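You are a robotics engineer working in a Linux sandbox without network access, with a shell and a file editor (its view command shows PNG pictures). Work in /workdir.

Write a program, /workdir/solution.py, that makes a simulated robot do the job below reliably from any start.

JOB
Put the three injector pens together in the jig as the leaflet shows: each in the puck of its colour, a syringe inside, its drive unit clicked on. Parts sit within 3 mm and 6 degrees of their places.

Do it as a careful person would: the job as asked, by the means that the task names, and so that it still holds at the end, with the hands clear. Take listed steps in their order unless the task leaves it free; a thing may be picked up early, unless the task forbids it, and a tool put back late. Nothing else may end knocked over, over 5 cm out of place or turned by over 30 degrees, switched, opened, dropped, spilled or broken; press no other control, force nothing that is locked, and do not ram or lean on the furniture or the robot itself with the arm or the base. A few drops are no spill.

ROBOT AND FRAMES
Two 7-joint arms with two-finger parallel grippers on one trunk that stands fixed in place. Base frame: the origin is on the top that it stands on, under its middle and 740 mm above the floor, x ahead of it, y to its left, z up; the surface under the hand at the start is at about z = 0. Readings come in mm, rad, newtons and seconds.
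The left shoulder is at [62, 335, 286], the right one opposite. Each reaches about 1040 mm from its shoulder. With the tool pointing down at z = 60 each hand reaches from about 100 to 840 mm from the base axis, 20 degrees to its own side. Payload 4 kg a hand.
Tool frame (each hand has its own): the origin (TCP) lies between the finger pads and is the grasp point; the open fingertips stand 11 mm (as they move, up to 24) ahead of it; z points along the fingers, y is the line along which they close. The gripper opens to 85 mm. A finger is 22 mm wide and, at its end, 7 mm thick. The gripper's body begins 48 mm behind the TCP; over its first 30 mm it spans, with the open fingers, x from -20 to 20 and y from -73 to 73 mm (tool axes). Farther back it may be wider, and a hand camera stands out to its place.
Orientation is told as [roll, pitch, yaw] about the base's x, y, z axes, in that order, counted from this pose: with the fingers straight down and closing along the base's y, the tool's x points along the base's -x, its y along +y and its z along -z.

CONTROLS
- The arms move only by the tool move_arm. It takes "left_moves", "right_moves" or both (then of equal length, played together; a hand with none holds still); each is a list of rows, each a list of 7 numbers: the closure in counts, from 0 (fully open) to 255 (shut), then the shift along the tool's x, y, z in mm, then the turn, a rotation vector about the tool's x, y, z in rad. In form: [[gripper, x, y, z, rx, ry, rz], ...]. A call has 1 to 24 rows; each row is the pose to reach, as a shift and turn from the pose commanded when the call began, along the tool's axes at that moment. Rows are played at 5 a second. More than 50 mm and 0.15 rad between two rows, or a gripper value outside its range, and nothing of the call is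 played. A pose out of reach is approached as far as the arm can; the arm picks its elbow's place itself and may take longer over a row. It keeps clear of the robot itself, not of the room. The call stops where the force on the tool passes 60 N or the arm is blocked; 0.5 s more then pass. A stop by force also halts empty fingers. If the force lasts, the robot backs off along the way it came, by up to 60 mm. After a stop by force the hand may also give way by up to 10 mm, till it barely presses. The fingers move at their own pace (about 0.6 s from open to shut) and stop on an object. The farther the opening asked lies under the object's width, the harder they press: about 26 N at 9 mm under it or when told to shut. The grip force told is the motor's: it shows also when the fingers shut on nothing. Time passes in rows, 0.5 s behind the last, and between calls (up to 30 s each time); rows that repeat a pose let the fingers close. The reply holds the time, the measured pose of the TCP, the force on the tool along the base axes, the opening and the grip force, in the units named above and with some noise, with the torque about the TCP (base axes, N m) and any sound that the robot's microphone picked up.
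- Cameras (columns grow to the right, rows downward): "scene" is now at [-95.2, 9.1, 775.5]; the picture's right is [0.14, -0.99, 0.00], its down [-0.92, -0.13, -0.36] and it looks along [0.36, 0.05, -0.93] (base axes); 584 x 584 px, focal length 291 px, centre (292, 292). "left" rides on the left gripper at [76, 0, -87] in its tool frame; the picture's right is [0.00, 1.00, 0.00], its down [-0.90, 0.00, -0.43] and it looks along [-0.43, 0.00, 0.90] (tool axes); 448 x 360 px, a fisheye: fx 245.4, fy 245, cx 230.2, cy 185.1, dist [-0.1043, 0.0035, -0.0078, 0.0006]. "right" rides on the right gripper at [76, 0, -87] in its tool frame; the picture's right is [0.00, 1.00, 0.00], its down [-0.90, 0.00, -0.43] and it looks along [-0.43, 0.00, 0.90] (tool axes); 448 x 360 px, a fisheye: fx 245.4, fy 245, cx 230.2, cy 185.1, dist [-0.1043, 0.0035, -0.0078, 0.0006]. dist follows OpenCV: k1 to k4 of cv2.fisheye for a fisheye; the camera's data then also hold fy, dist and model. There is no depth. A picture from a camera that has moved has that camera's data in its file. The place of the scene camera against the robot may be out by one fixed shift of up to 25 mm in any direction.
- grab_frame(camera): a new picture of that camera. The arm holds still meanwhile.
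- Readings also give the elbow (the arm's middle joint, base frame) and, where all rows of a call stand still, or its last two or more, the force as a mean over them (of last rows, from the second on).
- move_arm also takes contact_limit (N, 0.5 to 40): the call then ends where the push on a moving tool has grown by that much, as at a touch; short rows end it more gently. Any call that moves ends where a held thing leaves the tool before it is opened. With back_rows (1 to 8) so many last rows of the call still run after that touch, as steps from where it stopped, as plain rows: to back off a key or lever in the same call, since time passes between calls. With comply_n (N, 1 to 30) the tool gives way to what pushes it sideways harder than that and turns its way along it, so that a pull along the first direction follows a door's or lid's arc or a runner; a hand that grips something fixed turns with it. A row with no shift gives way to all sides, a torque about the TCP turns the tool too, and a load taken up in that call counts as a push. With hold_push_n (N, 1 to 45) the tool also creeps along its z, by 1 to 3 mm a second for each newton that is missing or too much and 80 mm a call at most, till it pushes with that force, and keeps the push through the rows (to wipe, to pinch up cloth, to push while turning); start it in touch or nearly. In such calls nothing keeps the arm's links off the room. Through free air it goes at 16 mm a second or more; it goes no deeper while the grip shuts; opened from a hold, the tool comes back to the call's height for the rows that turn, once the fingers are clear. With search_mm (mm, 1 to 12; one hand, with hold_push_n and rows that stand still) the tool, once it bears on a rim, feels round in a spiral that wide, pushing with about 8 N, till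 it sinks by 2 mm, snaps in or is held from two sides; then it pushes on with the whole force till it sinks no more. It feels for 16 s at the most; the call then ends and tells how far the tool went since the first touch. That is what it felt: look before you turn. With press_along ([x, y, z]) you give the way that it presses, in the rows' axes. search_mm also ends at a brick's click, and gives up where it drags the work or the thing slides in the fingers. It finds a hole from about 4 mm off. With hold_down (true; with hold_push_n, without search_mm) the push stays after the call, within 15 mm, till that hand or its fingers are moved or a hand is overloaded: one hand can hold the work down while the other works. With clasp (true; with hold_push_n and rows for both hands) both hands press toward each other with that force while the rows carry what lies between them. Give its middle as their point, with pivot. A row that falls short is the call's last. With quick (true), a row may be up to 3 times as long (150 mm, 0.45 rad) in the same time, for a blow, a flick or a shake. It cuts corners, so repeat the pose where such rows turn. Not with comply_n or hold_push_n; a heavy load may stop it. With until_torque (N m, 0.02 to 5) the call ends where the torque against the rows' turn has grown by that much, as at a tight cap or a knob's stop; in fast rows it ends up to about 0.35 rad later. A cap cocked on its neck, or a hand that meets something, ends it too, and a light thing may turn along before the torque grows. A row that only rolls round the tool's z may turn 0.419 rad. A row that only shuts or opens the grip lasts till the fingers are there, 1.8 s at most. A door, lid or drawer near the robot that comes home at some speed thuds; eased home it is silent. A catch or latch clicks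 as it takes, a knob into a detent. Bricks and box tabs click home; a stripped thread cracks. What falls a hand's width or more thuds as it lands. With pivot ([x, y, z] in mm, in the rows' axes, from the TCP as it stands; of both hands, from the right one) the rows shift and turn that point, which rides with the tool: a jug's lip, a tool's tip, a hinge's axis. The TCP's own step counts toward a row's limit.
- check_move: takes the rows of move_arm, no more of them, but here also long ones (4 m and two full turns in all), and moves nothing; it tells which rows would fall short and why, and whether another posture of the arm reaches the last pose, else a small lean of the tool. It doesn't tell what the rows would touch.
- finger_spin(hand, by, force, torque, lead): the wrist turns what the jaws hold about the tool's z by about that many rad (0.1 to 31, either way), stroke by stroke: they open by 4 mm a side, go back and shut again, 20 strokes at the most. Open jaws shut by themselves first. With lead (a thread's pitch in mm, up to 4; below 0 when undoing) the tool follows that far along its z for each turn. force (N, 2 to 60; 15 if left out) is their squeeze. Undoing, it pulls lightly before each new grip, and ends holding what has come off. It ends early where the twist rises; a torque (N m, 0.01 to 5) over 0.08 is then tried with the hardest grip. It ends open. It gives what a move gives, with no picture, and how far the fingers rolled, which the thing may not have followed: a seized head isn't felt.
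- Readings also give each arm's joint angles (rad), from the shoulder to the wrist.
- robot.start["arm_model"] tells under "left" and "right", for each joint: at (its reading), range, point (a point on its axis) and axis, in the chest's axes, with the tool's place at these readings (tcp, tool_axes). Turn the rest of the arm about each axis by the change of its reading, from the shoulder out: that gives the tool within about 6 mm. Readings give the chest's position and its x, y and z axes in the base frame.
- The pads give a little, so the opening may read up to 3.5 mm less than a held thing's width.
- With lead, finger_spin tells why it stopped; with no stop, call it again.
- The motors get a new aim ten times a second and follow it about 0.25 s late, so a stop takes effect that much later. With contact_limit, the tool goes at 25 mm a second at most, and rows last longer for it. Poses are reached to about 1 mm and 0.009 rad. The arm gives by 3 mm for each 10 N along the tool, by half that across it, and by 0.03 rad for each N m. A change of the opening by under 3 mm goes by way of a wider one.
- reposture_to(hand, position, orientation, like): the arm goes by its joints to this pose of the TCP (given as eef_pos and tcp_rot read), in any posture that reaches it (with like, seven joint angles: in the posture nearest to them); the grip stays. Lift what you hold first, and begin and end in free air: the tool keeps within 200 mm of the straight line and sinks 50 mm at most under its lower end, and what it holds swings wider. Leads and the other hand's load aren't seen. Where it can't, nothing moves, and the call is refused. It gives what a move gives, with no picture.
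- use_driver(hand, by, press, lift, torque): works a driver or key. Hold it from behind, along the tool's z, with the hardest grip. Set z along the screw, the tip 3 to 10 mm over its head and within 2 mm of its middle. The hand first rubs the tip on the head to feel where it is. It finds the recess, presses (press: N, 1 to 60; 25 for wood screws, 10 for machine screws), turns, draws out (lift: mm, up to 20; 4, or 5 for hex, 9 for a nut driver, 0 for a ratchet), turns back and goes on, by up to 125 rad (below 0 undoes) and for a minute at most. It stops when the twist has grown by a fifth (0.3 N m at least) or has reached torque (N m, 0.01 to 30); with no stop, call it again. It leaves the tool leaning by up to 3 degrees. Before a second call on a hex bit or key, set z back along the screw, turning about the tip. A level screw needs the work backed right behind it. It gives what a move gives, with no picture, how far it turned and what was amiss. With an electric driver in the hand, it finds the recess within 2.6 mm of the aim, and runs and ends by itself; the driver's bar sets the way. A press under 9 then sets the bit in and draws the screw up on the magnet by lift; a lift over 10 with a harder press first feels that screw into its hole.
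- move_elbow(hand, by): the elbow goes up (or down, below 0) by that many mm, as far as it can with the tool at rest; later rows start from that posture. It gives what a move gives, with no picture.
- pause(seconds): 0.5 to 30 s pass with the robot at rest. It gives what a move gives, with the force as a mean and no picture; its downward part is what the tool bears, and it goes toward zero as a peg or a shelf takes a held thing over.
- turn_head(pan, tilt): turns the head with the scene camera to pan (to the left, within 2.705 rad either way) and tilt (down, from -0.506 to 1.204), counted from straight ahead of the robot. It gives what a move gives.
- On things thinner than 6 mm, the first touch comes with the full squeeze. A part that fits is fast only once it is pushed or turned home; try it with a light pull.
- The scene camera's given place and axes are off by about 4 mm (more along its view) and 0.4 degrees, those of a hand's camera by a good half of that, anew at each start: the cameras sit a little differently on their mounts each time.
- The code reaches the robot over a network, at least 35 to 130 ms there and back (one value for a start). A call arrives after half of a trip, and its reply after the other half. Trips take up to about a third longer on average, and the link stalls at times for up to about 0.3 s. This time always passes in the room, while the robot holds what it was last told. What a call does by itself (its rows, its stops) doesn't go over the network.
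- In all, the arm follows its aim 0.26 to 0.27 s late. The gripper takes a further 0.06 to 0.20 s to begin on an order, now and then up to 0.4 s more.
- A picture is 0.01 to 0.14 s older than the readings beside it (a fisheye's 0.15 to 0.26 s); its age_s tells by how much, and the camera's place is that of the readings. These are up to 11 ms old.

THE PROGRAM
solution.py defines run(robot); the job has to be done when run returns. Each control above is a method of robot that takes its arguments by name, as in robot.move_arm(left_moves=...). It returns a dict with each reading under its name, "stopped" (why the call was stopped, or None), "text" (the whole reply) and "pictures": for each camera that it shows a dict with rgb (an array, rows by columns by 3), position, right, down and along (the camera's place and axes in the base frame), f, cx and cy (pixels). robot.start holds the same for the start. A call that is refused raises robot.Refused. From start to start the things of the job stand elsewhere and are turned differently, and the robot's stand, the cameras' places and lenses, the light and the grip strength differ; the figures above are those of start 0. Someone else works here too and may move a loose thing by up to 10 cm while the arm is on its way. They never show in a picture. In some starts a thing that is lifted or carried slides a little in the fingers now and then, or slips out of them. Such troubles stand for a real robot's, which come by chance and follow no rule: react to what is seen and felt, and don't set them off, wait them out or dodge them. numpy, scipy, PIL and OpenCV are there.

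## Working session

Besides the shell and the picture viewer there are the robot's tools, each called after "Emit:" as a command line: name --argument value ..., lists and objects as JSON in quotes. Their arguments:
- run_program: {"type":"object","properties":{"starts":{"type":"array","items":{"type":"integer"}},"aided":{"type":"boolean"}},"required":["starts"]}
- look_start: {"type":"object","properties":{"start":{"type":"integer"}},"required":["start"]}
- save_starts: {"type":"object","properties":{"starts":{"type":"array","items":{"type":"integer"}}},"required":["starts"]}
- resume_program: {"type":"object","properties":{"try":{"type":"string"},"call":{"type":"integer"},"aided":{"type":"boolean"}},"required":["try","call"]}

Start 0 reads:
time_s: 0.0
left_eef_pos: [512.2, 433.5, 320.3]
left_tcp_rot: [0.0, 0.0, 0.0]
left_force: [-0.6, 0.0, 0.0]
left_ft_torque: [-0.03, 0.04, 0.03]
left_finger_gap: 85.3
left_finger_force: 0.1
left_joint angles: [0.295, 0.44, 0.831, 1.372, -0.323, 1.468, -2.621]
left_elbow: [237.7, 284.3, 663.6]
right_eef_pos: [376.1, 1.2, 306.8]
right_tcp_rot: [0.0, -0.002, 0.0]
right_force: [-0.2, -0.5, 0.3]
right_ft_torque: [-0.02, -0.04, 0.03]
right_finger_gap: 85.0
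right_finger_force: 0.0
right_joint angles: [0.803, 0.363, -0.003, 1.408, 0.002, 1.368, 2.334]
right_elbow: [169.7, -226.5, 680.8]
chest position: [0.2, -0.0, 285.8]
chest axes: [[1.0, 0.0, 0.0], [0.0, 1.0, 0.0], [0.0, 0.0, 1.0]]
head pan, tilt: [0.14, 1.201]
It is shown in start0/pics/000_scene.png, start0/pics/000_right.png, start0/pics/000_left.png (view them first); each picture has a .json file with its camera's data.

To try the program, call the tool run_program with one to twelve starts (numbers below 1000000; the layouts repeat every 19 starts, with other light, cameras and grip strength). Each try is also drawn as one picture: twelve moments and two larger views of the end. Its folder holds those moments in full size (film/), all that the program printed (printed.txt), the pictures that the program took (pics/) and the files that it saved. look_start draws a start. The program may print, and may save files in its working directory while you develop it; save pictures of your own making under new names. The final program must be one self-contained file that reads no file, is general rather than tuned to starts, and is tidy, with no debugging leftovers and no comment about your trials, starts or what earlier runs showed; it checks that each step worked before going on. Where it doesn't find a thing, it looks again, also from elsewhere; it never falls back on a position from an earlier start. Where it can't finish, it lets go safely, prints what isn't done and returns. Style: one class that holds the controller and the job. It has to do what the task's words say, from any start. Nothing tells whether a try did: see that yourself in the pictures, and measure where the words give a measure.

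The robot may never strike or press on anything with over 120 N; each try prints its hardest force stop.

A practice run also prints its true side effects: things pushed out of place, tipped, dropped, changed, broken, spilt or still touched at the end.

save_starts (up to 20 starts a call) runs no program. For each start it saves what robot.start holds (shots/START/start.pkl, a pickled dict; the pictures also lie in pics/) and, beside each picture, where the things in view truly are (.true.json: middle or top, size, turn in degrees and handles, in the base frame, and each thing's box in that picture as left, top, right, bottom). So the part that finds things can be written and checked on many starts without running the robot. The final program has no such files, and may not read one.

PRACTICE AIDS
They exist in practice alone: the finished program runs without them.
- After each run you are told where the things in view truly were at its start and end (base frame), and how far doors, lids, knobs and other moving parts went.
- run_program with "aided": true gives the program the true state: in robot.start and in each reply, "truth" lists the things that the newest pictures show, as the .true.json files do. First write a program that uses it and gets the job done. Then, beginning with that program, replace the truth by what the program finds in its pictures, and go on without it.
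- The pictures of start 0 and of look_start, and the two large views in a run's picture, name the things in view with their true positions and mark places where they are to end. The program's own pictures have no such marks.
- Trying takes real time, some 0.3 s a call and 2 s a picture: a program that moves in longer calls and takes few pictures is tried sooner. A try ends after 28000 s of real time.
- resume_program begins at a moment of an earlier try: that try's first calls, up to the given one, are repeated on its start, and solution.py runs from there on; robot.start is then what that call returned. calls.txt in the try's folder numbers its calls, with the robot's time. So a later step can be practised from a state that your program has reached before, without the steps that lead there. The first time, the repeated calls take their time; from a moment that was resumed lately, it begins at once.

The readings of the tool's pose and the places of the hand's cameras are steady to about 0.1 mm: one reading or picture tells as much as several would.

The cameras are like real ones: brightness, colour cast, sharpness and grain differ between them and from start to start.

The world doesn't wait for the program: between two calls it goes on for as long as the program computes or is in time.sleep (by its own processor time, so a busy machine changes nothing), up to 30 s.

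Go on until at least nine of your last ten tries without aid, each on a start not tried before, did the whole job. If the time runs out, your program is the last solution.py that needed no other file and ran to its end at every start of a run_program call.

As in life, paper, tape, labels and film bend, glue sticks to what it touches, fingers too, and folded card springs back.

```bash
cd /workdir; ls -laR . | head -100; nproc; free -g; python3 -c "import numpy, scipy, cv2, PIL; print(numpy.__version__, scipy.__version__, cv2.__version__, PIL.__version__)"; python3 --version
```

```text
.:
total 16
drwxr-xr-x  4 agent agent 4096 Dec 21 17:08 .
drwxr-xr-x 22 root  root  4096 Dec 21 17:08 ..
drwxr-xr-x  2 agent agent 4096 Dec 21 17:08 pics
drwxr-xr-x  3 agent agent 4096 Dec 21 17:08 start0

./pics:
total 8
drwxr-xr-x 2 agent agent 4096 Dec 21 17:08 .
drwxr-xr-x 4 agent agent 4096 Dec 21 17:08 ..

./start0:
total 12
drwxr-xr-x 3 agent agent 4096 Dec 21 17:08 .
drwxr-xr-x 4 agent agent 4096 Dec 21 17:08 ..
drwxr-xr-x 2 agent agent 4096 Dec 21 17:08 pics

./start0/pics:
total 856
drwxr-xr-x 2 agent agent   4096 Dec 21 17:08 .
drwxr-xr-x 3 agent agent   4096 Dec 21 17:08 ..
-rw-r--r-- 1 agent agent    269 Jan  1  1970 000_left.json
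-rw-r--r-- 1 agent agent 209731 Jan  1  1970 000_left.png
-rw-r--r-- 1 agent agent    264 Jan  1  1970 000_right.json
-rw-r--r-- 1 agent agent 224069 Jan  1  1970 000_right.png
-rw-r--r-- 1 agent agent    190 Jan  1  1970 000_scene.json
-rw-r--r-- 1 agent agent 413843 Jan  1  1970 000_scene.png
2
               total        used        free      shared  buff/cache   available
Mem:               3           0           3           0           0           3
Swap:              0           0           0
2.3.5 1.16.1 4.12.0 12.3.0
Python 3.13.15
```

View /workdir/start0/pics/000_scene.png

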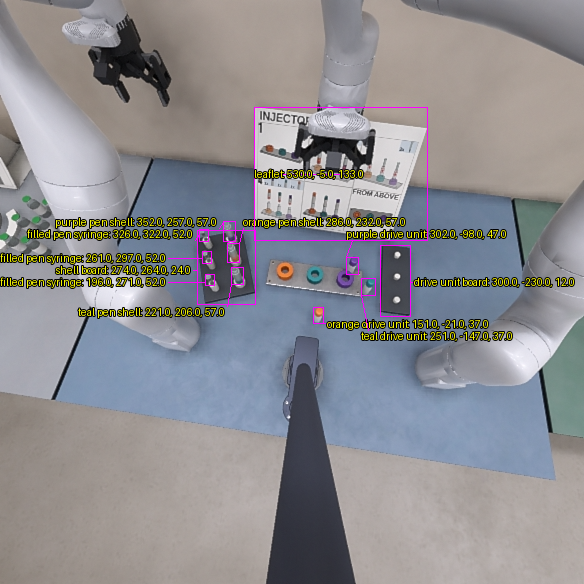

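View /workdir/start0/pics/000_right.png

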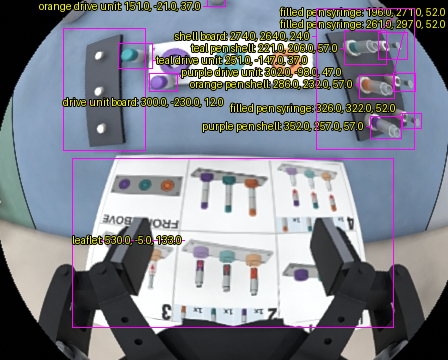

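View /workdir/start0/pics/000_left.png

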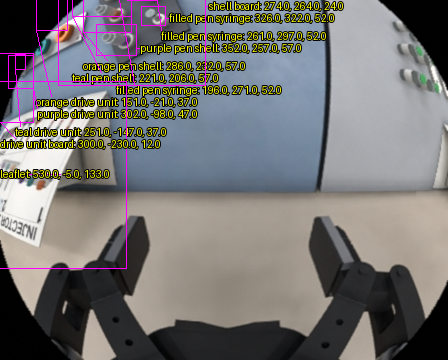

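Emit:
save_starts --starts '[0,1,2,3,4,5,6,7,8,9,10,11,12,13,14,15,16,17,18]'

```text
shots/0: start.pkl, pics/000_scene.true.json, pics/000_right.true.json, pics/000_left.true.json
shots/1: start.pkl, pics/000_scene.true.json, pics/000_right.true.json, pics/000_left.true.json
shots/2: start.pkl, pics/000_scene.true.json, pics/000_right.true.json, pics/000_left.true.json
shots/3: start.pkl, pics/000_scene.true.json, pics/000_right.true.json, pics/000_left.true.json
shots/4: start.pkl, pics/000_scene.true.json, pics/000_right.true.json, pics/000_left.true.json
shots/5: start.pkl, pics/000_scene.true.json, pics/000_right.true.json, pics/000_left.true.json
shots/6: start.pkl, pics/000_scene.true.json, pics/000_right.true.json, pics/000_left.true.json
shots/7: start.pkl, pics/000_scene.true.json, pics/000_right.true.json, pics/000_left.true.json
shots/8: start.pkl, pics/000_scene.true.json, pics/000_right.true.json, pics/000_left.true.json
shots/9: start.pkl, pics/000_scene.true.json, pics/000_right.true.json, pics/000_left.true.json
shots/10: start.pkl, pics/000_scene.true.json, pics/000_right.true.json, pics/000_left.true.json
shots/11: start.pkl, pics/000_scene.true.json, pics/000_right.true.json, pics/000_left.true.json
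shots/12: start.pkl, pics/000_scene.true.json, pics/000_right.true.json, pics/000_left.true.json
shots/13: start.pkl, pics/000_scene.true.json, pics/000_right.true.json, pics/000_left.true.json
shots/14: start.pkl, pics/000_scene.true.json, pics/000_right.true.json, pics/000_left.true.json
shots/15: start.pkl, pics/000_scene.true.json, pics/000_right.true.json, pics/000_left.true.json
shots/16: start.pkl, pics/000_scene.true.json, pics/000_right.true.json, pics/000_left.true.json
shots/17: start.pkl, pics/000_scene.true.json, pics/000_right.true.json, pics/000_left.true.json
shots/18: start.pkl, pics/000_scene.true.json, pics/000_right.true.json, pics/000_left.true.json
```

```bash
cd /workdir; cat start0/pics/*.json; ls -R shots | head -40
```

```text
{"position": [435.4, 433.8, 407.8], "right": [-0.0002, 1.0, 0.0011], "down": [0.9023, -0.0002, 0.4311], "along": [0.4311, 0.001, -0.9023], "f": 245.4, "cx": 230.2, "cy": 185.1, "fy": 245.0, "dist": [-0.1043, 0.0035, -0.0078, 0.0006], "model": "fisheye", "age_s": 0.161}{"position": [300.1, 1.5, 394.6], "right": [-0.0006, 1.0, 0.0009], "down": [0.902, 0.0001, 0.4319], "along": [0.4319, 0.001, -0.902], "f": 245.4, "cx": 230.2, "cy": 185.1, "fy": 245.0, "dist": [-0.1043, 0.0035, -0.0078, 0.0006], "model": "fisheye", "age_s": 0.181}{"position": [-95.2, 9.1, 775.5], "right": [0.1395, -0.9902, 0.0], "down": [-0.9229, -0.13, -0.3624], "along": [0.3588, 0.0506, -0.932], "f": 290.7, "cx": 292.0, "cy": 292.0, "age_s": 0.013}shots:
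0
1
10
11
12
13
14
15
16
17
18
2
3
4
5
6
7
8
9

shots/0:
pics
start.pkl

shots/0/pics:
000_left.json
000_left.png
000_left.true.json
000_right.json
000_right.png
000_right.true.json
000_scene.json
000_scene.png
000_scene.true.json

shots/1:
pics
start.pkl
```

```bash
cd /workdir; cat shots/0/pics/000_scene.true.json; echo; python3 -c "
import pickle
d=pickle.load(open('shots/0/start.pkl','rb'))
for k,v in d.items():
    if k=='pictures':
        for c,p in v.items(): print(c,{a:(b if a!='rgb' else b.shape) for a,b in p.items()})
    else: print(k,':',v)
"
python3 -c "
from PIL import Image
im=Image.open('shots/0/pics/000_scene.png').crop((180,90,440,340)).resize((1300,1250),Image.LANCZOS); im.save('/tmp/a.png')
im=Image.open('shots/0/pics/000_right.png').resize((1344,1080),Image.LANCZOS).rotate(180); im.save('/tmp/b.png')
"
```

```text
{"time_s": 0.0, "things": [{"name": "orange pen shell", "centre": [286.0, 232.0, 57.0], "size": [21.0, 21.0, 90.0], "yaw": 111.0, "tilt": 0, "foot_top_z": [12.0, 102.0], "box": [227, 243, 239, 262]}, {"name": "filled pen syringe", "centre": [326.0, 322.0, 52.0], "size": [15.0, 15.0, 80.0], "yaw": 111.0, "tilt": 0, "foot_top_z": [12.0, 92.0], "box": [199, 229, 208, 241]}, {"name": "teal pen shell", "centre": [221.0, 206.0, 57.0], "size": [21.0, 21.0, 90.0], "yaw": 111.0, "tilt": 0, "foot_top_z": [12.0, 102.0], "box": [231, 267, 243, 284]}, {"name": "filled pen syringe", "centre": [261.0, 297.0, 52.0], "size": [15.0, 15.0, 80.0], "yaw": 111.0, "tilt": 0, "foot_top_z": [12.0, 92.0], "box": [202, 251, 211, 263]}, {"name": "purple pen shell", "centre": [352.0, 257.0, 57.0], "size": [21.0, 21.0, 90.0], "yaw": 111.0, "tilt": 0, "foot_top_z": [12.0, 102.0], "box": [223, 221, 235, 241]}, {"name": "filled pen syringe", "centre": [196.0, 271.0, 52.0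], "size": [15.0, 15.0, 80.0], "yaw": 111.0, "tilt": 0, "foot_top_z": [12.0, 92.0], "box": [205, 274, 214, 285]}, {"name": "orange drive unit", "centre": [151.0, -21.0, 37.0], "size": [21.0, 21.0, 74.0], "yaw": 106.0, "tilt": 0, "foot_top_z": [0.0, 74.0], "box": [313, 307, 323, 323]}, {"name": "teal drive unit", "centre": [251.0, -147.0, 37.0], "size": [21.0, 21.0, 74.0], "yaw": 139.0, "tilt": 0, "foot_top_z": [0.0, 74.0], "box": [361, 278, 375, 295]}, {"name": "purple drive unit", "centre": [302.0, -98.0, 47.0], "size": [21.0, 21.0, 74.0], "yaw": 151.0, "tilt": 0, "foot_top_z": [10.0, 84.0], "box": [346, 257, 358, 274]}, {"name": "leaflet", "centre": [530.0, -5.0, 133.0], "size": [420.0, 193.0, 265.0], "yaw": -92.0, "tilt": 0, "foot_top_z": [0.0, 265.0], "box": [254, 107, 427, 240]}, {"name": "drive unit board", "centre": [300.0, -230.0, 12.0], "size": [80.0, 210.0, 24.0], "yaw": -90.0, "tilt": 0, "foot_top_z": [0.0, 24.0], "box": [380, 245, 410, 316]}, {"name": "shell board", "centre": [274.0, 264.0, 24.0], "size": [140.0, 210.0, 48.0], "yaw": -69.0, "tilt": 0, "foot_top_z": [0.0, 48.0], "box": [197, 230, 255, 304]}]}
stopped : None
text : time_s: 0.0
left_eef_pos: [512.2, 433.5, 320.3]
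left_tcp_rot: [0.0, 0.0, 0.0]
left_force: [-0.6, 0.0, 0.0]
left_ft_torque: [-0.03, 0.04, 0.03]
left_finger_gap: 85.3
left_finger_force: 0.1
left_joint angles: [0.295, 0.44, 0.831, 1.372, -0.323, 1.468, -2.621]
left_elbow: [237.7, 284.3, 663.6]
right_eef_pos: [376.1, 1.2, 306.8]
right_tcp_rot: [0.0, -0.002, 0.0]
right_force: [-0.2, -0.5, 0.3]
right_ft_torque: [-0.02, -0.04, 0.03]
right_finger_gap: 85.0
right_finger_force: 0.0
right_joint angles: [0.803, 0.363, -0.003, 1.408, 0.002, 1.368, 2.334]
right_elbow: [169.7, -226.5, 680.8]
chest position: [0.2, -0.0, 285.8]
chest axes: [[1.0, 0.0, 0.0], [0.0, 1.0, 0.0], [0.0, 0.0, 1.0]]
head pan, tilt: [0.14, 1.201]
time_s : 0.0
left_eef_pos : [512.2, 433.5, 320.3]
left_tcp_rot : [0.0, 0.0, 0.0]
left_force : [-0.6, 0.0, 0.0]
left_ft_torque : [-0.03, 0.04, 0.03]
left_finger_gap : 85.3
left_finger_force : 0.1
left_joint angles : [0.295, 0.44, 0.831, 1.372, -0.323, 1.468, -2.621]
left_elbow : [237.7, 284.3, 663.6]
right_eef_pos : [376.1, 1.2, 306.8]
right_tcp_rot : [0.0, -0.002, 0.0]
right_force : [-0.2, -0.5, 0.3]
right_ft_torque : [-0.02, -0.04, 0.03]
right_finger_gap : 85.0
right_finger_force : 0.0
right_joint angles : [0.803, 0.363, -0.003, 1.408, 0.002, 1.368, 2.334]
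right_elbow : [169.7, -226.5, 680.8]
chest position : [0.2, -0.0, 285.8]
chest axes : [[1.0, 0.0, 0.0], [0.0, 1.0, 0.0], [0.0, 0.0, 1.0]]
head pan, tilt : [0.14, 1.201]
scene {'position': array([-95.2,   9.1, 775.5]), 'right': array([ 0.1395, -0.9902,  0.    ]), 'down': array([-0.9229, -0.13  , -0.3624]), 'along': array([ 0.3588,  0.0506, -0.932 ]), 'f': 290.7, 'cx': 292.0, 'cy': 292.0, 'age_s': 0.013, 'rgb': (584, 584, 3)}
right {'position': array([300.1,   1.5, 394.6]), 'right': array([-6.e-04,  1.e+00,  9.e-04]), 'down': array([9.020e-01, 1.000e-04, 4.319e-01]), 'along': array([ 0.4319,  0.001 , -0.902 ]), 'f': 245.4, 'cx': 230.2, 'cy': 185.1, 'fy': 245.0, 'dist': array([-0.1043,  0.0035, -0.0078,  0.0006]), 'model': 'fisheye', 'age_s': 0.181, 'rgb': (360, 448, 3)}
left {'position': array([435.4, 433.8, 407.8]), 'right': array([-2.0e-04,  1.0e+00,  1.1e-03]), 'down': array([ 9.023e-01, -2.000e-04,  4.311e-01]), 'along': array([ 0.4311,  0.001 , -0.9023]), 'f': 245.4, 'cx': 230.2, 'cy': 185.1, 'fy': 245.0, 'dist': array([-0.1043,  0.0035, -0.0078,  0.0006]), 'model': 'fisheye', 'age_s': 0.161, 'rgb': (360, 448, 3)}
arm_model : {'left': {'at': [0.29531, 0.44052, 0.83078, 1.37235, -0.32201, 1.46695, -2.62166], 'range': [[-3.05433, 3.05433], [-2.19911, 2.19911], [-3.05433, 3.05433], [0.03491, 2.53073], [-3.05433, 3.05433], [-2.04204, 2.04204], [-3.05433, 3.05433]], 'point': [[60.0, 330.0, -128.3], [61.6, 335.1, 0.0], [149.3, 315.1, 190.3], [237.9, 283.7, 378.6], [420.7, 381.3, 355.0], [512.2, 433.5, 344.0], [512.3, 433.3, 176.6]], 'axis': [[0.0, 0.0, -1.0], [0.2911, 0.9567, 0.0], [0.408, -0.1241, 0.9045], [-0.4428, 0.8395, 0.3149], [0.8632, 0.4941, -0.1036], [-0.4968, 0.8679, 0.0001], [0.0, 0.0001, -1.0]], 'slides': [False, False, False, False, False, False, False], 'tcp':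 [512.3, 433.4, 34.5], 'tool_axes': [[-1.0, 0.0001, 0.0], [0.0001, 1.0, 0.0001], [0.0, 0.0001, -1.0]]}, 'right': {'at': [0.80338, 0.3632, -0.00384, 1.40866, 0.00227, 1.36869, 2.33438], 'range': [[-3.05433, 3.05433], [-2.19911, 2.19911], [-3.05433, 3.05433], [0.03491, 2.53073], [-3.05433, 3.05433], [-2.04204, 2.04204], [-3.05433, 3.05433]], 'point': [[60.0, -330.0, -128.3], [63.9, -333.7, 0.0], [120.4, -284.4, 196.7], [167.7, -226.1, 393.3], [304.3, -74.2, 351.7], [375.9, 0.9, 330.5], [376.0, 1.0, 163.1]], 'axis': [[0.0, 0.0, 1.0], [-0.7197, 0.6943, 0.0], [-0.2467, -0.2557, -0.9347], [-0.7222, 0.6917, 0.0014], [-0.6776, -0.7078, 0.1998], [-0.7225, 0.6914, -0.0008], [-0.0012, 0.0, 1.0]], 'slides': [False, False, False, False, False, False, False], 'tcp': [376.2, 1.0, 21.0], 'tool_axes': [[-1.0, -0.0002, -0.0012], [-0.0002, 1.0, 0.0001], [0.0012, 0.0, -1.0]]}}
```

View /tmp/a.png

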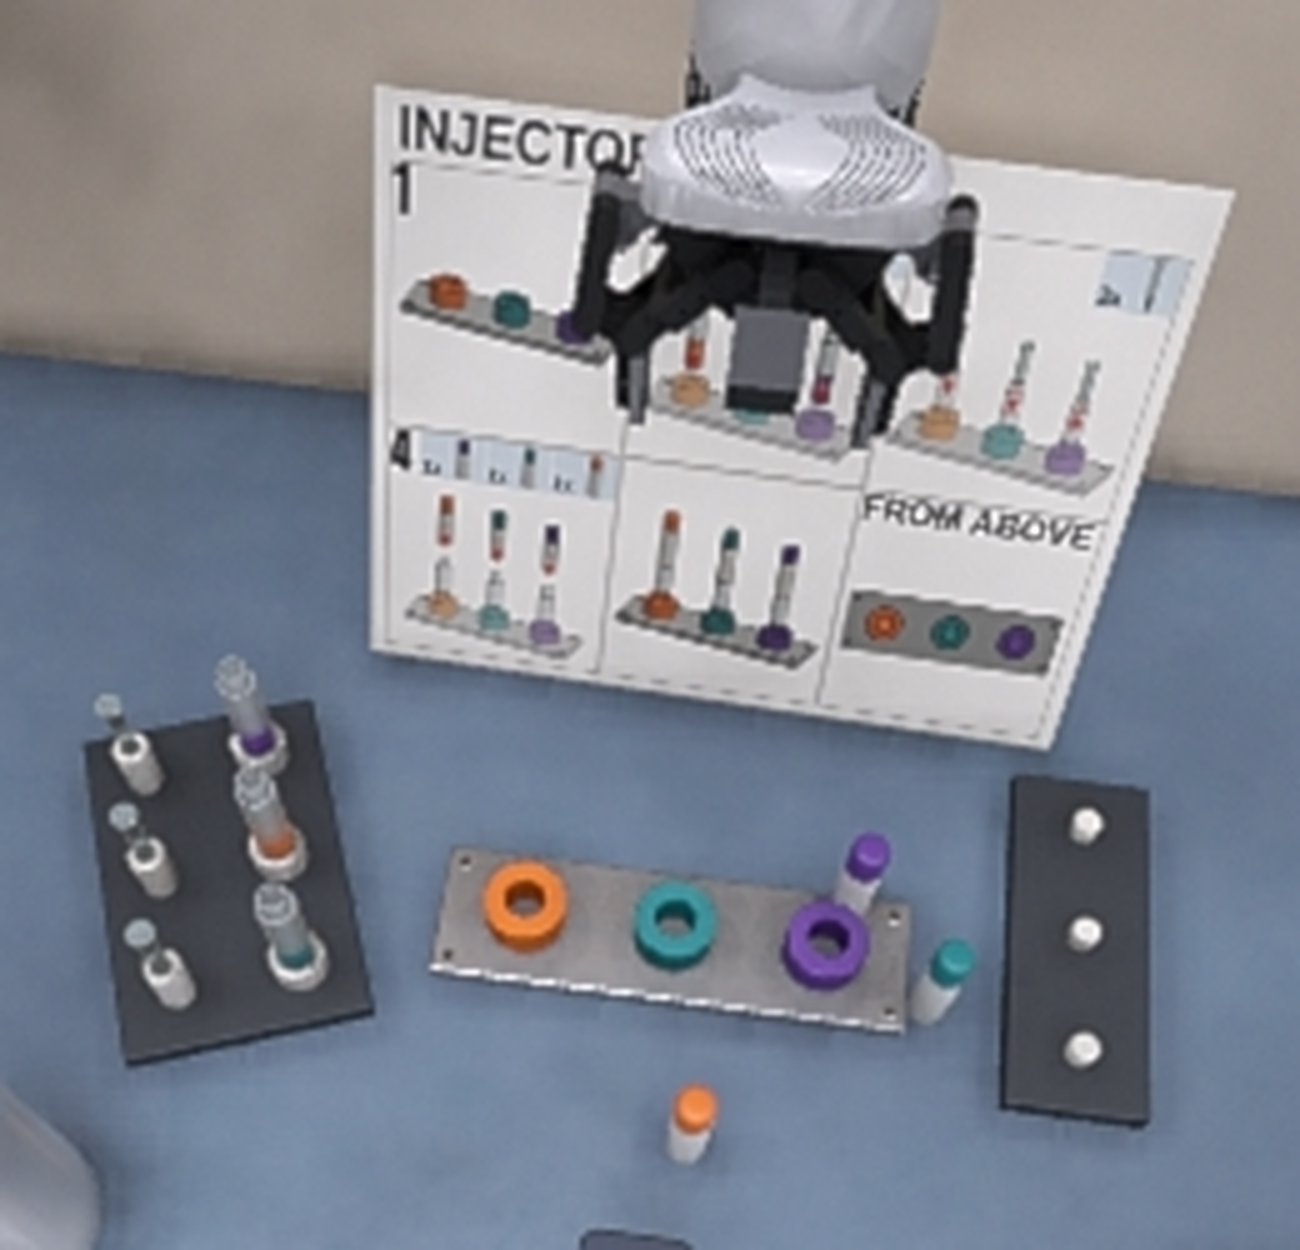

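View /tmp/b.png

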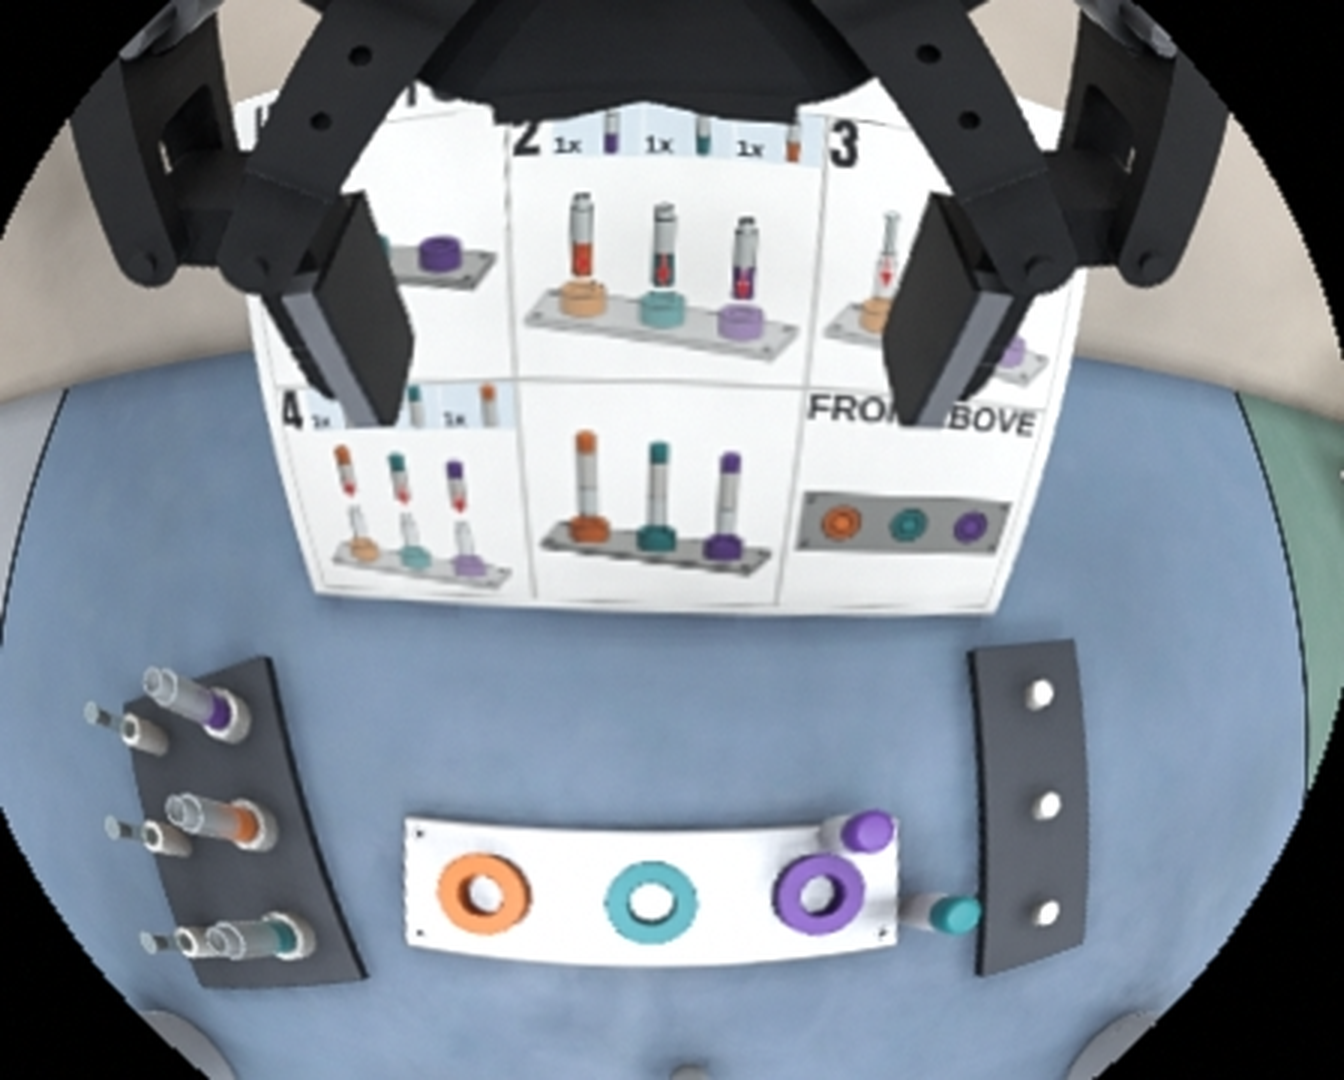

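```bash
cd /workdir; python3 -c "
import json,pickle
for s in range(19):
    t=json.load(open(f'shots/{s}/pics/000_scene.true.json'))
    d=pickle.load(open(f'shots/{s}/start.pkl','rb'))
    print('---',s,d['left_eef_pos'],d['left_tcp_rot'],d['right_eef_pos'],d['right_tcp_rot'],d['head pan, tilt'],d['pictures']['scene']['position'], d['chest position'])
    for x in t['things']:
        print('   ',x['name'],x['centre'],x['size'],x['yaw'],x['tilt'],x['foot_top_z'], {k:v for k,v in x.items() if k not in ('name','centre','size','yaw','tilt','foot_top_z','box')} or '')
" > /tmp/all.txt; head -130 /tmp/all.txt
python3 -c "
from PIL import Image, ImageDraw
for part,rng in enumerate([range(0,6),range(6,12),range(12,19)]):
    W=Image.new('RGB',(3*600,(3 if part==2 else 2)*520))
    for i,s in enumerate(rng):
        im=Image.open(f'shots/{s}/pics/000_scene.png').crop((130,110,490,422)).resize((600,520),Image.LANCZOS)
        ImageDraw.Draw(im).text((5,5),str(s),fill=(255,255,0))
        W.paste(im,(i%3*600,i//3*520))
    W.save(f'/tmp/m{part}.png')
"
```

```text
--- 0 [512.2, 433.5, 320.3] [0.0, 0.0, 0.0] [376.1, 1.2, 306.8] [0.0, -0.002, 0.0] [0.14, 1.201] [-95.2   9.1 775.5] [0.2, -0.0, 285.8]
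    orange pen shell [286.0, 232.0, 57.0] [21.0, 21.0, 90.0] 111.0 0 [12.0, 102.0] 
    filled pen syringe [326.0, 322.0, 52.0] [15.0, 15.0, 80.0] 111.0 0 [12.0, 92.0] 
    teal pen shell [221.0, 206.0, 57.0] [21.0, 21.0, 90.0] 111.0 0 [12.0, 102.0] 
    filled pen syringe [261.0, 297.0, 52.0] [15.0, 15.0, 80.0] 111.0 0 [12.0, 92.0] 
    purple pen shell [352.0, 257.0, 57.0] [21.0, 21.0, 90.0] 111.0 0 [12.0, 102.0] 
    filled pen syringe [196.0, 271.0, 52.0] [15.0, 15.0, 80.0] 111.0 0 [12.0, 92.0] 
    orange drive unit [151.0, -21.0, 37.0] [21.0, 21.0, 74.0] 106.0 0 [0.0, 74.0] 
    teal drive unit [251.0, -147.0, 37.0] [21.0, 21.0, 74.0] 139.0 0 [0.0, 74.0] 
    purple drive unit [302.0, -98.0, 47.0] [21.0, 21.0, 74.0] 151.0 0 [10.0, 84.0] 
    leaflet [530.0, -5.0, 133.0] [420.0, 193.0, 265.0] -92.0 0 [0.0, 265.0] 
    drive unit board [300.0, -230.0, 12.0] [80.0, 210.0, 24.0] -90.0 0 [0.0, 24.0] 
    shell board [274.0, 264.0, 24.0] [140.0, 210.0, 48.0] -69.0 0 [0.0, 48.0] 
--- 1 [411.6, 204.7, 304.0] [0.0, 0.0, 0.0] [422.9, -181.1, 316.5] [0.002, -0.002, 0.0] [0.091, 1.201] [-94.9   5.9 775.5] [-0.2, 0.1, 285.7]
    orange pen shell [315.0, 181.0, 57.0] [21.0, 21.0, 90.0] 118.0 0 [12.0, 102.0] 
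    filled pen syringe [344.0, 276.0, 52.0] [15.0, 15.0, 80.0] 118.0 0 [12.0, 92.0] 
    teal pen shell [253.0, 148.0, 57.0] [21.0, 21.0, 90.0] 118.0 0 [12.0, 102.0] 
    filled pen syringe [282.0, 243.0, 52.0] [15.0, 15.0, 80.0] 118.0 0 [12.0, 92.0] 
    purple pen shell [377.0, 214.0, 57.0] [21.0, 21.0, 90.0] 118.0 0 [12.0, 102.0] 
    filled pen syringe [220.0, 210.0, 52.0] [15.0, 15.0, 80.0] 118.0 0 [12.0, 92.0] 
    orange drive unit [484.0, -145.0, 37.0] [21.0, 21.0, 74.0] -103.0 0 [0.0, 74.0] 
    teal drive unit [375.0, -91.0, 47.0] [21.0, 21.0, 74.0] 9.0 0 [10.0, 84.0] 
    purple drive unit [303.0, -204.0, 37.0] [21.0, 21.0, 74.0] -112.0 0 [0.0, 74.0] 
    shell board [298.0, 212.0, 24.0] [140.0, 210.0, 48.0] -62.0 0 [0.0, 48.0] 
    drive unit board [400.0, -280.0, 12.0] [80.0, 210.0, 24.0] -90.0 0 [0.0, 24.0] 
    leaflet [627.0, -55.0, 133.0] [420.0, 193.0, 265.0] -88.0 0 [0.0, 265.0] 
--- 2 [487.1, 241.5, 320.2] [0.0, 0.0, 0.002] [430.2, -161.7, 330.2] [0.0, 0.0, 0.0] [0.208, 1.201] [-96.   13.5 775.5] [0.1, 0.0, 285.9]
    orange pen shell [307.0, 147.0, 57.0] [21.0, 21.0, 90.0] 59.0 0 [12.0, 102.0] 
    filled pen syringe [403.0, 172.0, 52.0] [15.0, 15.0, 80.0] 59.0 0 [12.0, 92.0] 
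    teal pen shell [246.0, 183.0, 57.0] [21.0, 21.0, 90.0] 59.0 0 [12.0, 102.0] 
    filled pen syringe [342.0, 208.0, 52.0] [15.0, 15.0, 80.0] 59.0 0 [12.0, 92.0] 
    purple pen shell [367.0, 112.0, 57.0] [21.0, 21.0, 90.0] 59.0 0 [12.0, 102.0] 
    filled pen syringe [282.0, 243.0, 52.0] [15.0, 15.0, 80.0] 59.0 0 [12.0, 92.0] 
    orange drive unit [228.0, -122.0, 37.0] [21.0, 21.0, 74.0] 8.0 0 [0.0, 74.0] 
    teal drive unit [405.0, -147.0, 37.0] [21.0, 21.0, 74.0] -5.0 0 [0.0, 74.0] 
    purple drive unit [388.0, -232.0, 37.0] [21.0, 21.0, 74.0] -154.0 0 [0.0, 74.0] 
    leaflet [575.0, -108.0, 133.0] [420.0, 193.0, 265.0] -89.0 0 [0.0, 265.0] 
    shell board [324.0, 177.0, 24.0] [140.0, 210.0, 48.0] -121.0 0 [0.0, 48.0] 
    drive unit board [350.0, -330.0, 12.0] [80.0, 210.0, 24.0] -90.0 0 [0.0, 24.0] 
--- 3 [422.8, 411.6, 300.6] [0.0, 0.0, 0.0] [371.3, -60.5, 342.9] [0.0, 0.0, 0.0] [0.094, 1.19] [-93.9   6.3 776.1] [-0.0, 0.1, 285.7]
    orange pen shell [299.0, 253.0, 57.0] [21.0, 21.0, 90.0] 81.0 0 [12.0, 102.0] 
    filled pen syringe [379.0, 311.0, 52.0] [15.0, 15.0, 80.0] 81.0 0 [12.0, 92.0] 
    teal pen shell [230.0, 263.0, 57.0] [21.0, 21.0, 90.0] 81.0 0 [12.0, 102.0] 
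    filled pen syringe [310.0, 322.0, 52.0] [15.0, 15.0, 80.0] 81.0 0 [12.0, 92.0] 
    purple pen shell [369.0, 242.0, 57.0] [21.0, 21.0, 90.0] 81.0 0 [12.0, 102.0] 
    filled pen syringe [241.0, 332.0, 52.0] [15.0, 15.0, 80.0] 81.0 0 [12.0, 92.0] 
    orange drive unit [417.0, -321.0, 10.0] [21.0, 21.0, 74.0] -160.0 90 [-2.0, 22.0] 
    teal drive unit [337.0, 55.0, 47.0] [21.0, 21.0, 74.0] 22.0 0 [10.0, 84.0] 
    purple drive unit [242.0, 84.0, 37.0] [21.0, 21.0, 74.0] -74.0 0 [0.0, 74.0] 
    leaflet [580.0, -36.0, 133.0] [420.0, 193.0, 265.0] -90.0 0 [0.0, 265.0] 
    shell board [305.0, 287.0, 24.0] [140.0, 210.0, 48.0] -99.0 0 [0.0, 48.0] 
    drive unit board [309.0, -237.0, 12.0] [80.0, 210.0, 24.0] -93.0 0 [0.0, 24.0] 
--- 4 [459.8, 289.9, 265.4] [0.0, 0.0, 0.002] [438.1, -139.5, 311.9] [0.002, -0.002, 0.0] [0.098, 1.079] [-83.4   7.4 784.3] [0.1, -0.0, 285.7]
    orange pen shell [260.0, 183.0, 57.0] [21.0, 21.0, 90.0] 117.0 0 [12.0, 102.0] 
    filled pen syringe [290.0, 277.0, 52.0] [15.0, 15.0, 80.0] 117.0 0 [12.0, 92.0] 
    teal pen shell [198.0, 151.0, 57.0] [21.0, 21.0, 90.0] 117.0 0 [12.0, 102.0] 
    filled pen syringe [228.0, 245.0, 52.0] [15.0, 15.0, 80.0] 117.0 0 [12.0, 92.0] 
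    purple pen shell [322.0, 215.0, 57.0] [21.0, 21.0, 90.0] 117.0 0 [12.0, 102.0] 
    filled pen syringe [166.0, 213.0, 52.0] [15.0, 15.0, 80.0] 117.0 0 [12.0, 92.0] 
    orange drive unit [308.0, -49.0, 47.0] [21.0, 21.0, 74.0] -44.0 0 [10.0, 84.0] 
    teal drive unit [239.0, 26.0, 37.0] [21.0, 21.0, 74.0] 97.0 0 [0.0, 74.0] 
    purple drive unit [271.0, -239.0, 49.0] [21.0, 21.0, 74.0] -125.0 0 [12.0, 86.0] 
    leaflet [485.0, 138.0, 133.0] [420.0, 193.0, 265.0] -90.0 0 [0.0, 265.0] 
    shell board [244.0, 214.0, 24.0] [140.0, 210.0, 48.0] -63.0 0 [0.0, 48.0] 
    drive unit board [238.0, -254.0, 12.0] [80.0, 210.0, 24.0] -119.0 0 [0.0, 24.0] 
--- 5 [471.9, 413.2, 291.6] [0.0, 0.0, 0.0] [451.7, -85.6, 275.9] [0.0, 0.0, 0.0] [0.044, 1.018] [-77.7   3.6 789.1] [0.1, 0.1, 285.9]
    orange pen shell [237.0, 208.0, 57.0] [21.0, 21.0, 90.0] 97.0 0 [12.0, 102.0] 
    filled pen syringe [299.0, 285.0, 52.0] [15.0, 15.0, 80.0] 97.0 0 [12.0, 92.0] 
    teal pen shell [168.0, 200.0, 57.0] [21.0, 21.0, 90.0] 97.0 0 [12.0, 102.0] 
    filled pen syringe [229.0, 277.0, 52.0] [15.0, 15.0, 80.0] 97.0 0 [12.0, 92.0] 
    purple pen shell [307.0, 216.0, 57.0] [21.0, 21.0, 90.0] 97.0 0 [12.0, 102.0] 
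    filled pen syringe [159.0, 269.0, 52.0] [15.0, 15.0, 80.0] 97.0 0 [12.0, 92.0] 
    orange drive unit [303.0, -180.0, 49.0] [21.0, 21.0, 74.0] -132.0 0 [12.0, 86.0] 
    teal drive unit [307.0, -96.0, 37.0] [21.0, 21.0, 74.0] -50.0 0 [0.0, 74.0] 
    purple drive unit [350.0, -4.0, 37.0] [21.0, 21.0, 74.0] -180.0 0 [0.0, 74.0] 
    leaflet [484.0, 0.0, 133.0] [420.0, 193.0, 265.0] -90.0 0 [0.0, 265.0] 
    drive unit board [219.0, -196.0, 12.0] [80.0, 210.0, 24.0] -90.0 0 [0.0, 24.0] 
    shell board [233.0, 243.0, 24.0] [140.0, 210.0, 48.0] -83.0 0 [0.0, 48.0] 
--- 6 [509.9, 365.1, 294.9] [0.0, 0.0, 0.0] [375.4, -23.8, 327.5] [0.0, 0.0, 0.0] [0.173, 1.073] [-83.7  13.3 784.6] [0.0, -0.0, 285.9]
    orange pen shell [280.0, 252.0, 57.0] [21.0, 21.0, 90.0] 86.0 0 [12.0, 102.0] 
    filled pen syringe [355.0, 317.0, 52.0] [15.0, 15.0, 80.0] 86.0 0 [12.0, 92.0] 
    teal pen shell [210.0, 258.0, 57.0] [21.0, 21.0, 90.0] 86.0 0 [12.0, 102.0] 
    filled pen syringe [285.0, 322.0, 52.0] [15.0, 15.0, 80.0] 86.0 0 [12.0, 92.0] 
    purple pen shell [349.0, 247.0, 57.0] [21.0, 21.0, 90.0] 86.0 0 [12.0, 102.0] 
    filled pen syringe [215.0, 328.0, 52.0] [15.0, 15.0, 80.0] 86.0 0 [12.0, 92.0] 
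    orange drive unit [293.0, -251.0, 49.0] [21.0, 21.0, 74.0] -131.0 0 [12.0, 86.0] 
    teal drive unit [351.0, -248.0, 37.0] [21.0, 21.0, 74.0] 115.0 0 [0.0, 74.0] 
    purple drive unit [344.0, 16.0, 37.0] [21.0, 21.0, 74.0] 130.0 0 [0.0, 74.0] 
    leaflet [519.0, 100.0, 133.0] [420.0, 193.0, 265.0] -86.0 0 [0.0, 265.0] 
    shell board [282.0, 287.0, 24.0] [140.0, 210.0, 48.0] -94.0 0 [0.0, 48.0] 
    drive unit board [208.0, -220.0, 12.0] [80.0, 210.0, 24.0] -103.0 0 [0.0, 24.0] 
--- 7 [425.1, 339.2, 269.1] [0.0, -0.002, 0.0] [373.4, -44.7, 326.1] [0.0, 0.0, 0.0] [-0.026, 1.119] [-86.8  -1.8 781.1] [-0.0, -0.1, 285.7]
    orange pen shell [284.0, 234.0, 57.0] [21.0, 21.0, 90.0] 112.0 0 [12.0, 102.0] 
    filled pen syringe [322.0, 326.0, 52.0] [15.0, 15.0, 80.0] 112.0 0 [12.0, 92.0] 
    teal pen shell [219.0, 208.0, 57.0] [21.0, 21.0, 90.0] 112.0 0 [12.0, 102.0] 
    filled pen syringe [257.0, 299.0, 52.0] [15.0, 15.0, 80.0] 112.0 0 [12.0, 92.0] 
    purple pen shell [348.0, 261.0, 57.0] [21.0, 21.0, 90.0] 112.0 0 [12.0, 102.0] 
    filled pen syringe [192.0, 272.0, 52.0] [15.0, 15.0, 80.0] 112.0 0 [12.0, 92.0] 
    orange drive unit [426.0, -234.0, 49.0] [21.0, 21.0, 74.0] 175.0 0 [12.0, 86.0] 
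    teal drive unit [497.0, 150.0, 37.0] [21.0, 21.0, 74.0] 24.0 0 [0.0, 74.0] 
    purple drive unit [317.0, -115.0, 16.0] [21.0, 21.0, 74.0] -152.0 100 [-3.0, 35.0] 
    shell board [270.0, 267.0, 24.0] [140.0, 210.0, 48.0] -68.0 0 [0.0, 48.0] 
    drive unit board [376.0, -196.0, 12.0] [80.0, 210.0, 24.0] -96.0 0 [0.0, 24.0] 
    leaflet [626.0, 64.0, 133.0] [420.0, 193.0, 265.0] -90.0 0 [0.0, 265.0] 
--- 8 [500.9, 286.2, 287.2] [0.0, 0.0, 0.002] [432.3, -156.9, 297.9] [0.002, -0.002, 0.0] [-0.115, 0.963] [-73.6 -10.  793.7] [0.0, -0.1, 285.9]
    orange pen shell [303.0, 218.0, 57.0] [21.0, 21.0, 90.0] 120.0 0 [12.0, 102.0] 
    filled pen syringe [328.0, 314.0, 52.0] [15.0, 15.0, 80.0] 120.0 0 [12.0, 92.0] 
    teal pen shell [242.0, 183.0, 57.0] [21.0, 21.0, 90.0] 120.0 0 [12.0, 102.0] 
    filled pen syringe [268.0, 279.0, 52.0] [15.0, 15.0, 80.0] 120.0 0 [12.0, 92.0] 
    purple pen shell [363.0, 253.0, 57.0] [21.0, 21.0, 90.0] 120.0 0 [12.0, 102.0] 
    filled pen syringe [207.0, 244.0, 52.0] [15.0, 15.0, 80.0] 120.0 0 [12.0, 92.0] 
    orange drive unit [265.0, -216.0, 37.0] [21.0, 21.0, 74.0] 52.0 0 [0.0, 74.0] 
    teal drive unit [402.0, 54.0, 37.0] [21.0, 21.0, 74.0] 76.0 0 [0.0, 74.0] 
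    purple drive unit [323.0, -254.0, 10.0] [21.0, 21.0, 74.0] -8.0 90 [-4.0, 25.0] 
    leaflet [529.0, -50.0, 133.0] [420.0, 193.0, 265.0] -90.0 0 [0.0, 265.0] 
    shell board [285.0, 248.0, 24.0] [140.0, 210.0, 48.0] -60.0 0 [0.0, 48.0] 
    drive unit board [288.0, -327.0, 12.0] [80.0, 210.0, 24.0] -98.0 0 [0.0, 24.0] 
--- 9 [408.9, 210.2, 319.8] [0.0, 0.0, 0.0] [455.7, -61.2, 262.7] [0.0, 0.0, 0.0] [-0.03, 1.201] [-94.6  -2.  775.5] [-0.2, -0.1, 285.7]
    orange pen shell [329.0, 244.0, 57.0] [21.0, 21.0, 90.0] 120.0 0 [12.0, 102.0] 
    filled pen syringe [356.0, 339.0, 52.0] [15.0, 15.0, 80.0] 120.0 0 [12.0, 92.0] 
    teal pen shell [269.0, 209.0, 57.0] [21.0, 21.0, 90.0] 120.0 0 [12.0, 102.0] 
    filled pen syringe [295.0, 304.0, 52.0] [15.0, 15.0, 80.0] 120.0 0 [12.0, 92.0] 
    purple pen shell [390.0, 278.0, 57.0] [21.0, 21.0, 90.0] 120.0 0 [12.0, 102.0] 
    filled pen syringe [234.0, 270.0, 52.0] [15.0, 15.0, 80.0] 120.0 0 [12.0, 92.0] 
    orange drive unit [397.0, -91.0, 10.0] [21.0, 21.0, 74.0] -89.0 90 [-2.0, 22.0] 
    teal drive unit [251.0, -61.0, 37.0] [21.0, 21.0, 74.0] 157.0 0 [0.0, 74.0] 
    purple drive unit [248.0, -309.0, 37.0] [21.0, 21.0, 74.0] -31.0 0 [0.0, 74.0] 
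    leaflet [577.0, 72.0, 133.0] [420.0, 193.0, 265.0] -87.0 0 [0.0, 265.0] 
    drive unit board [350.0, -230.0, 12.0] [80.0, 210.0, 24.0] -90.0 0 [0.0, 24.0] 
    shell board [312.0, 274.0, 24.0] [140.0, 210.0, 48.0] -60.0 0 [0.0, 48.0] 
```

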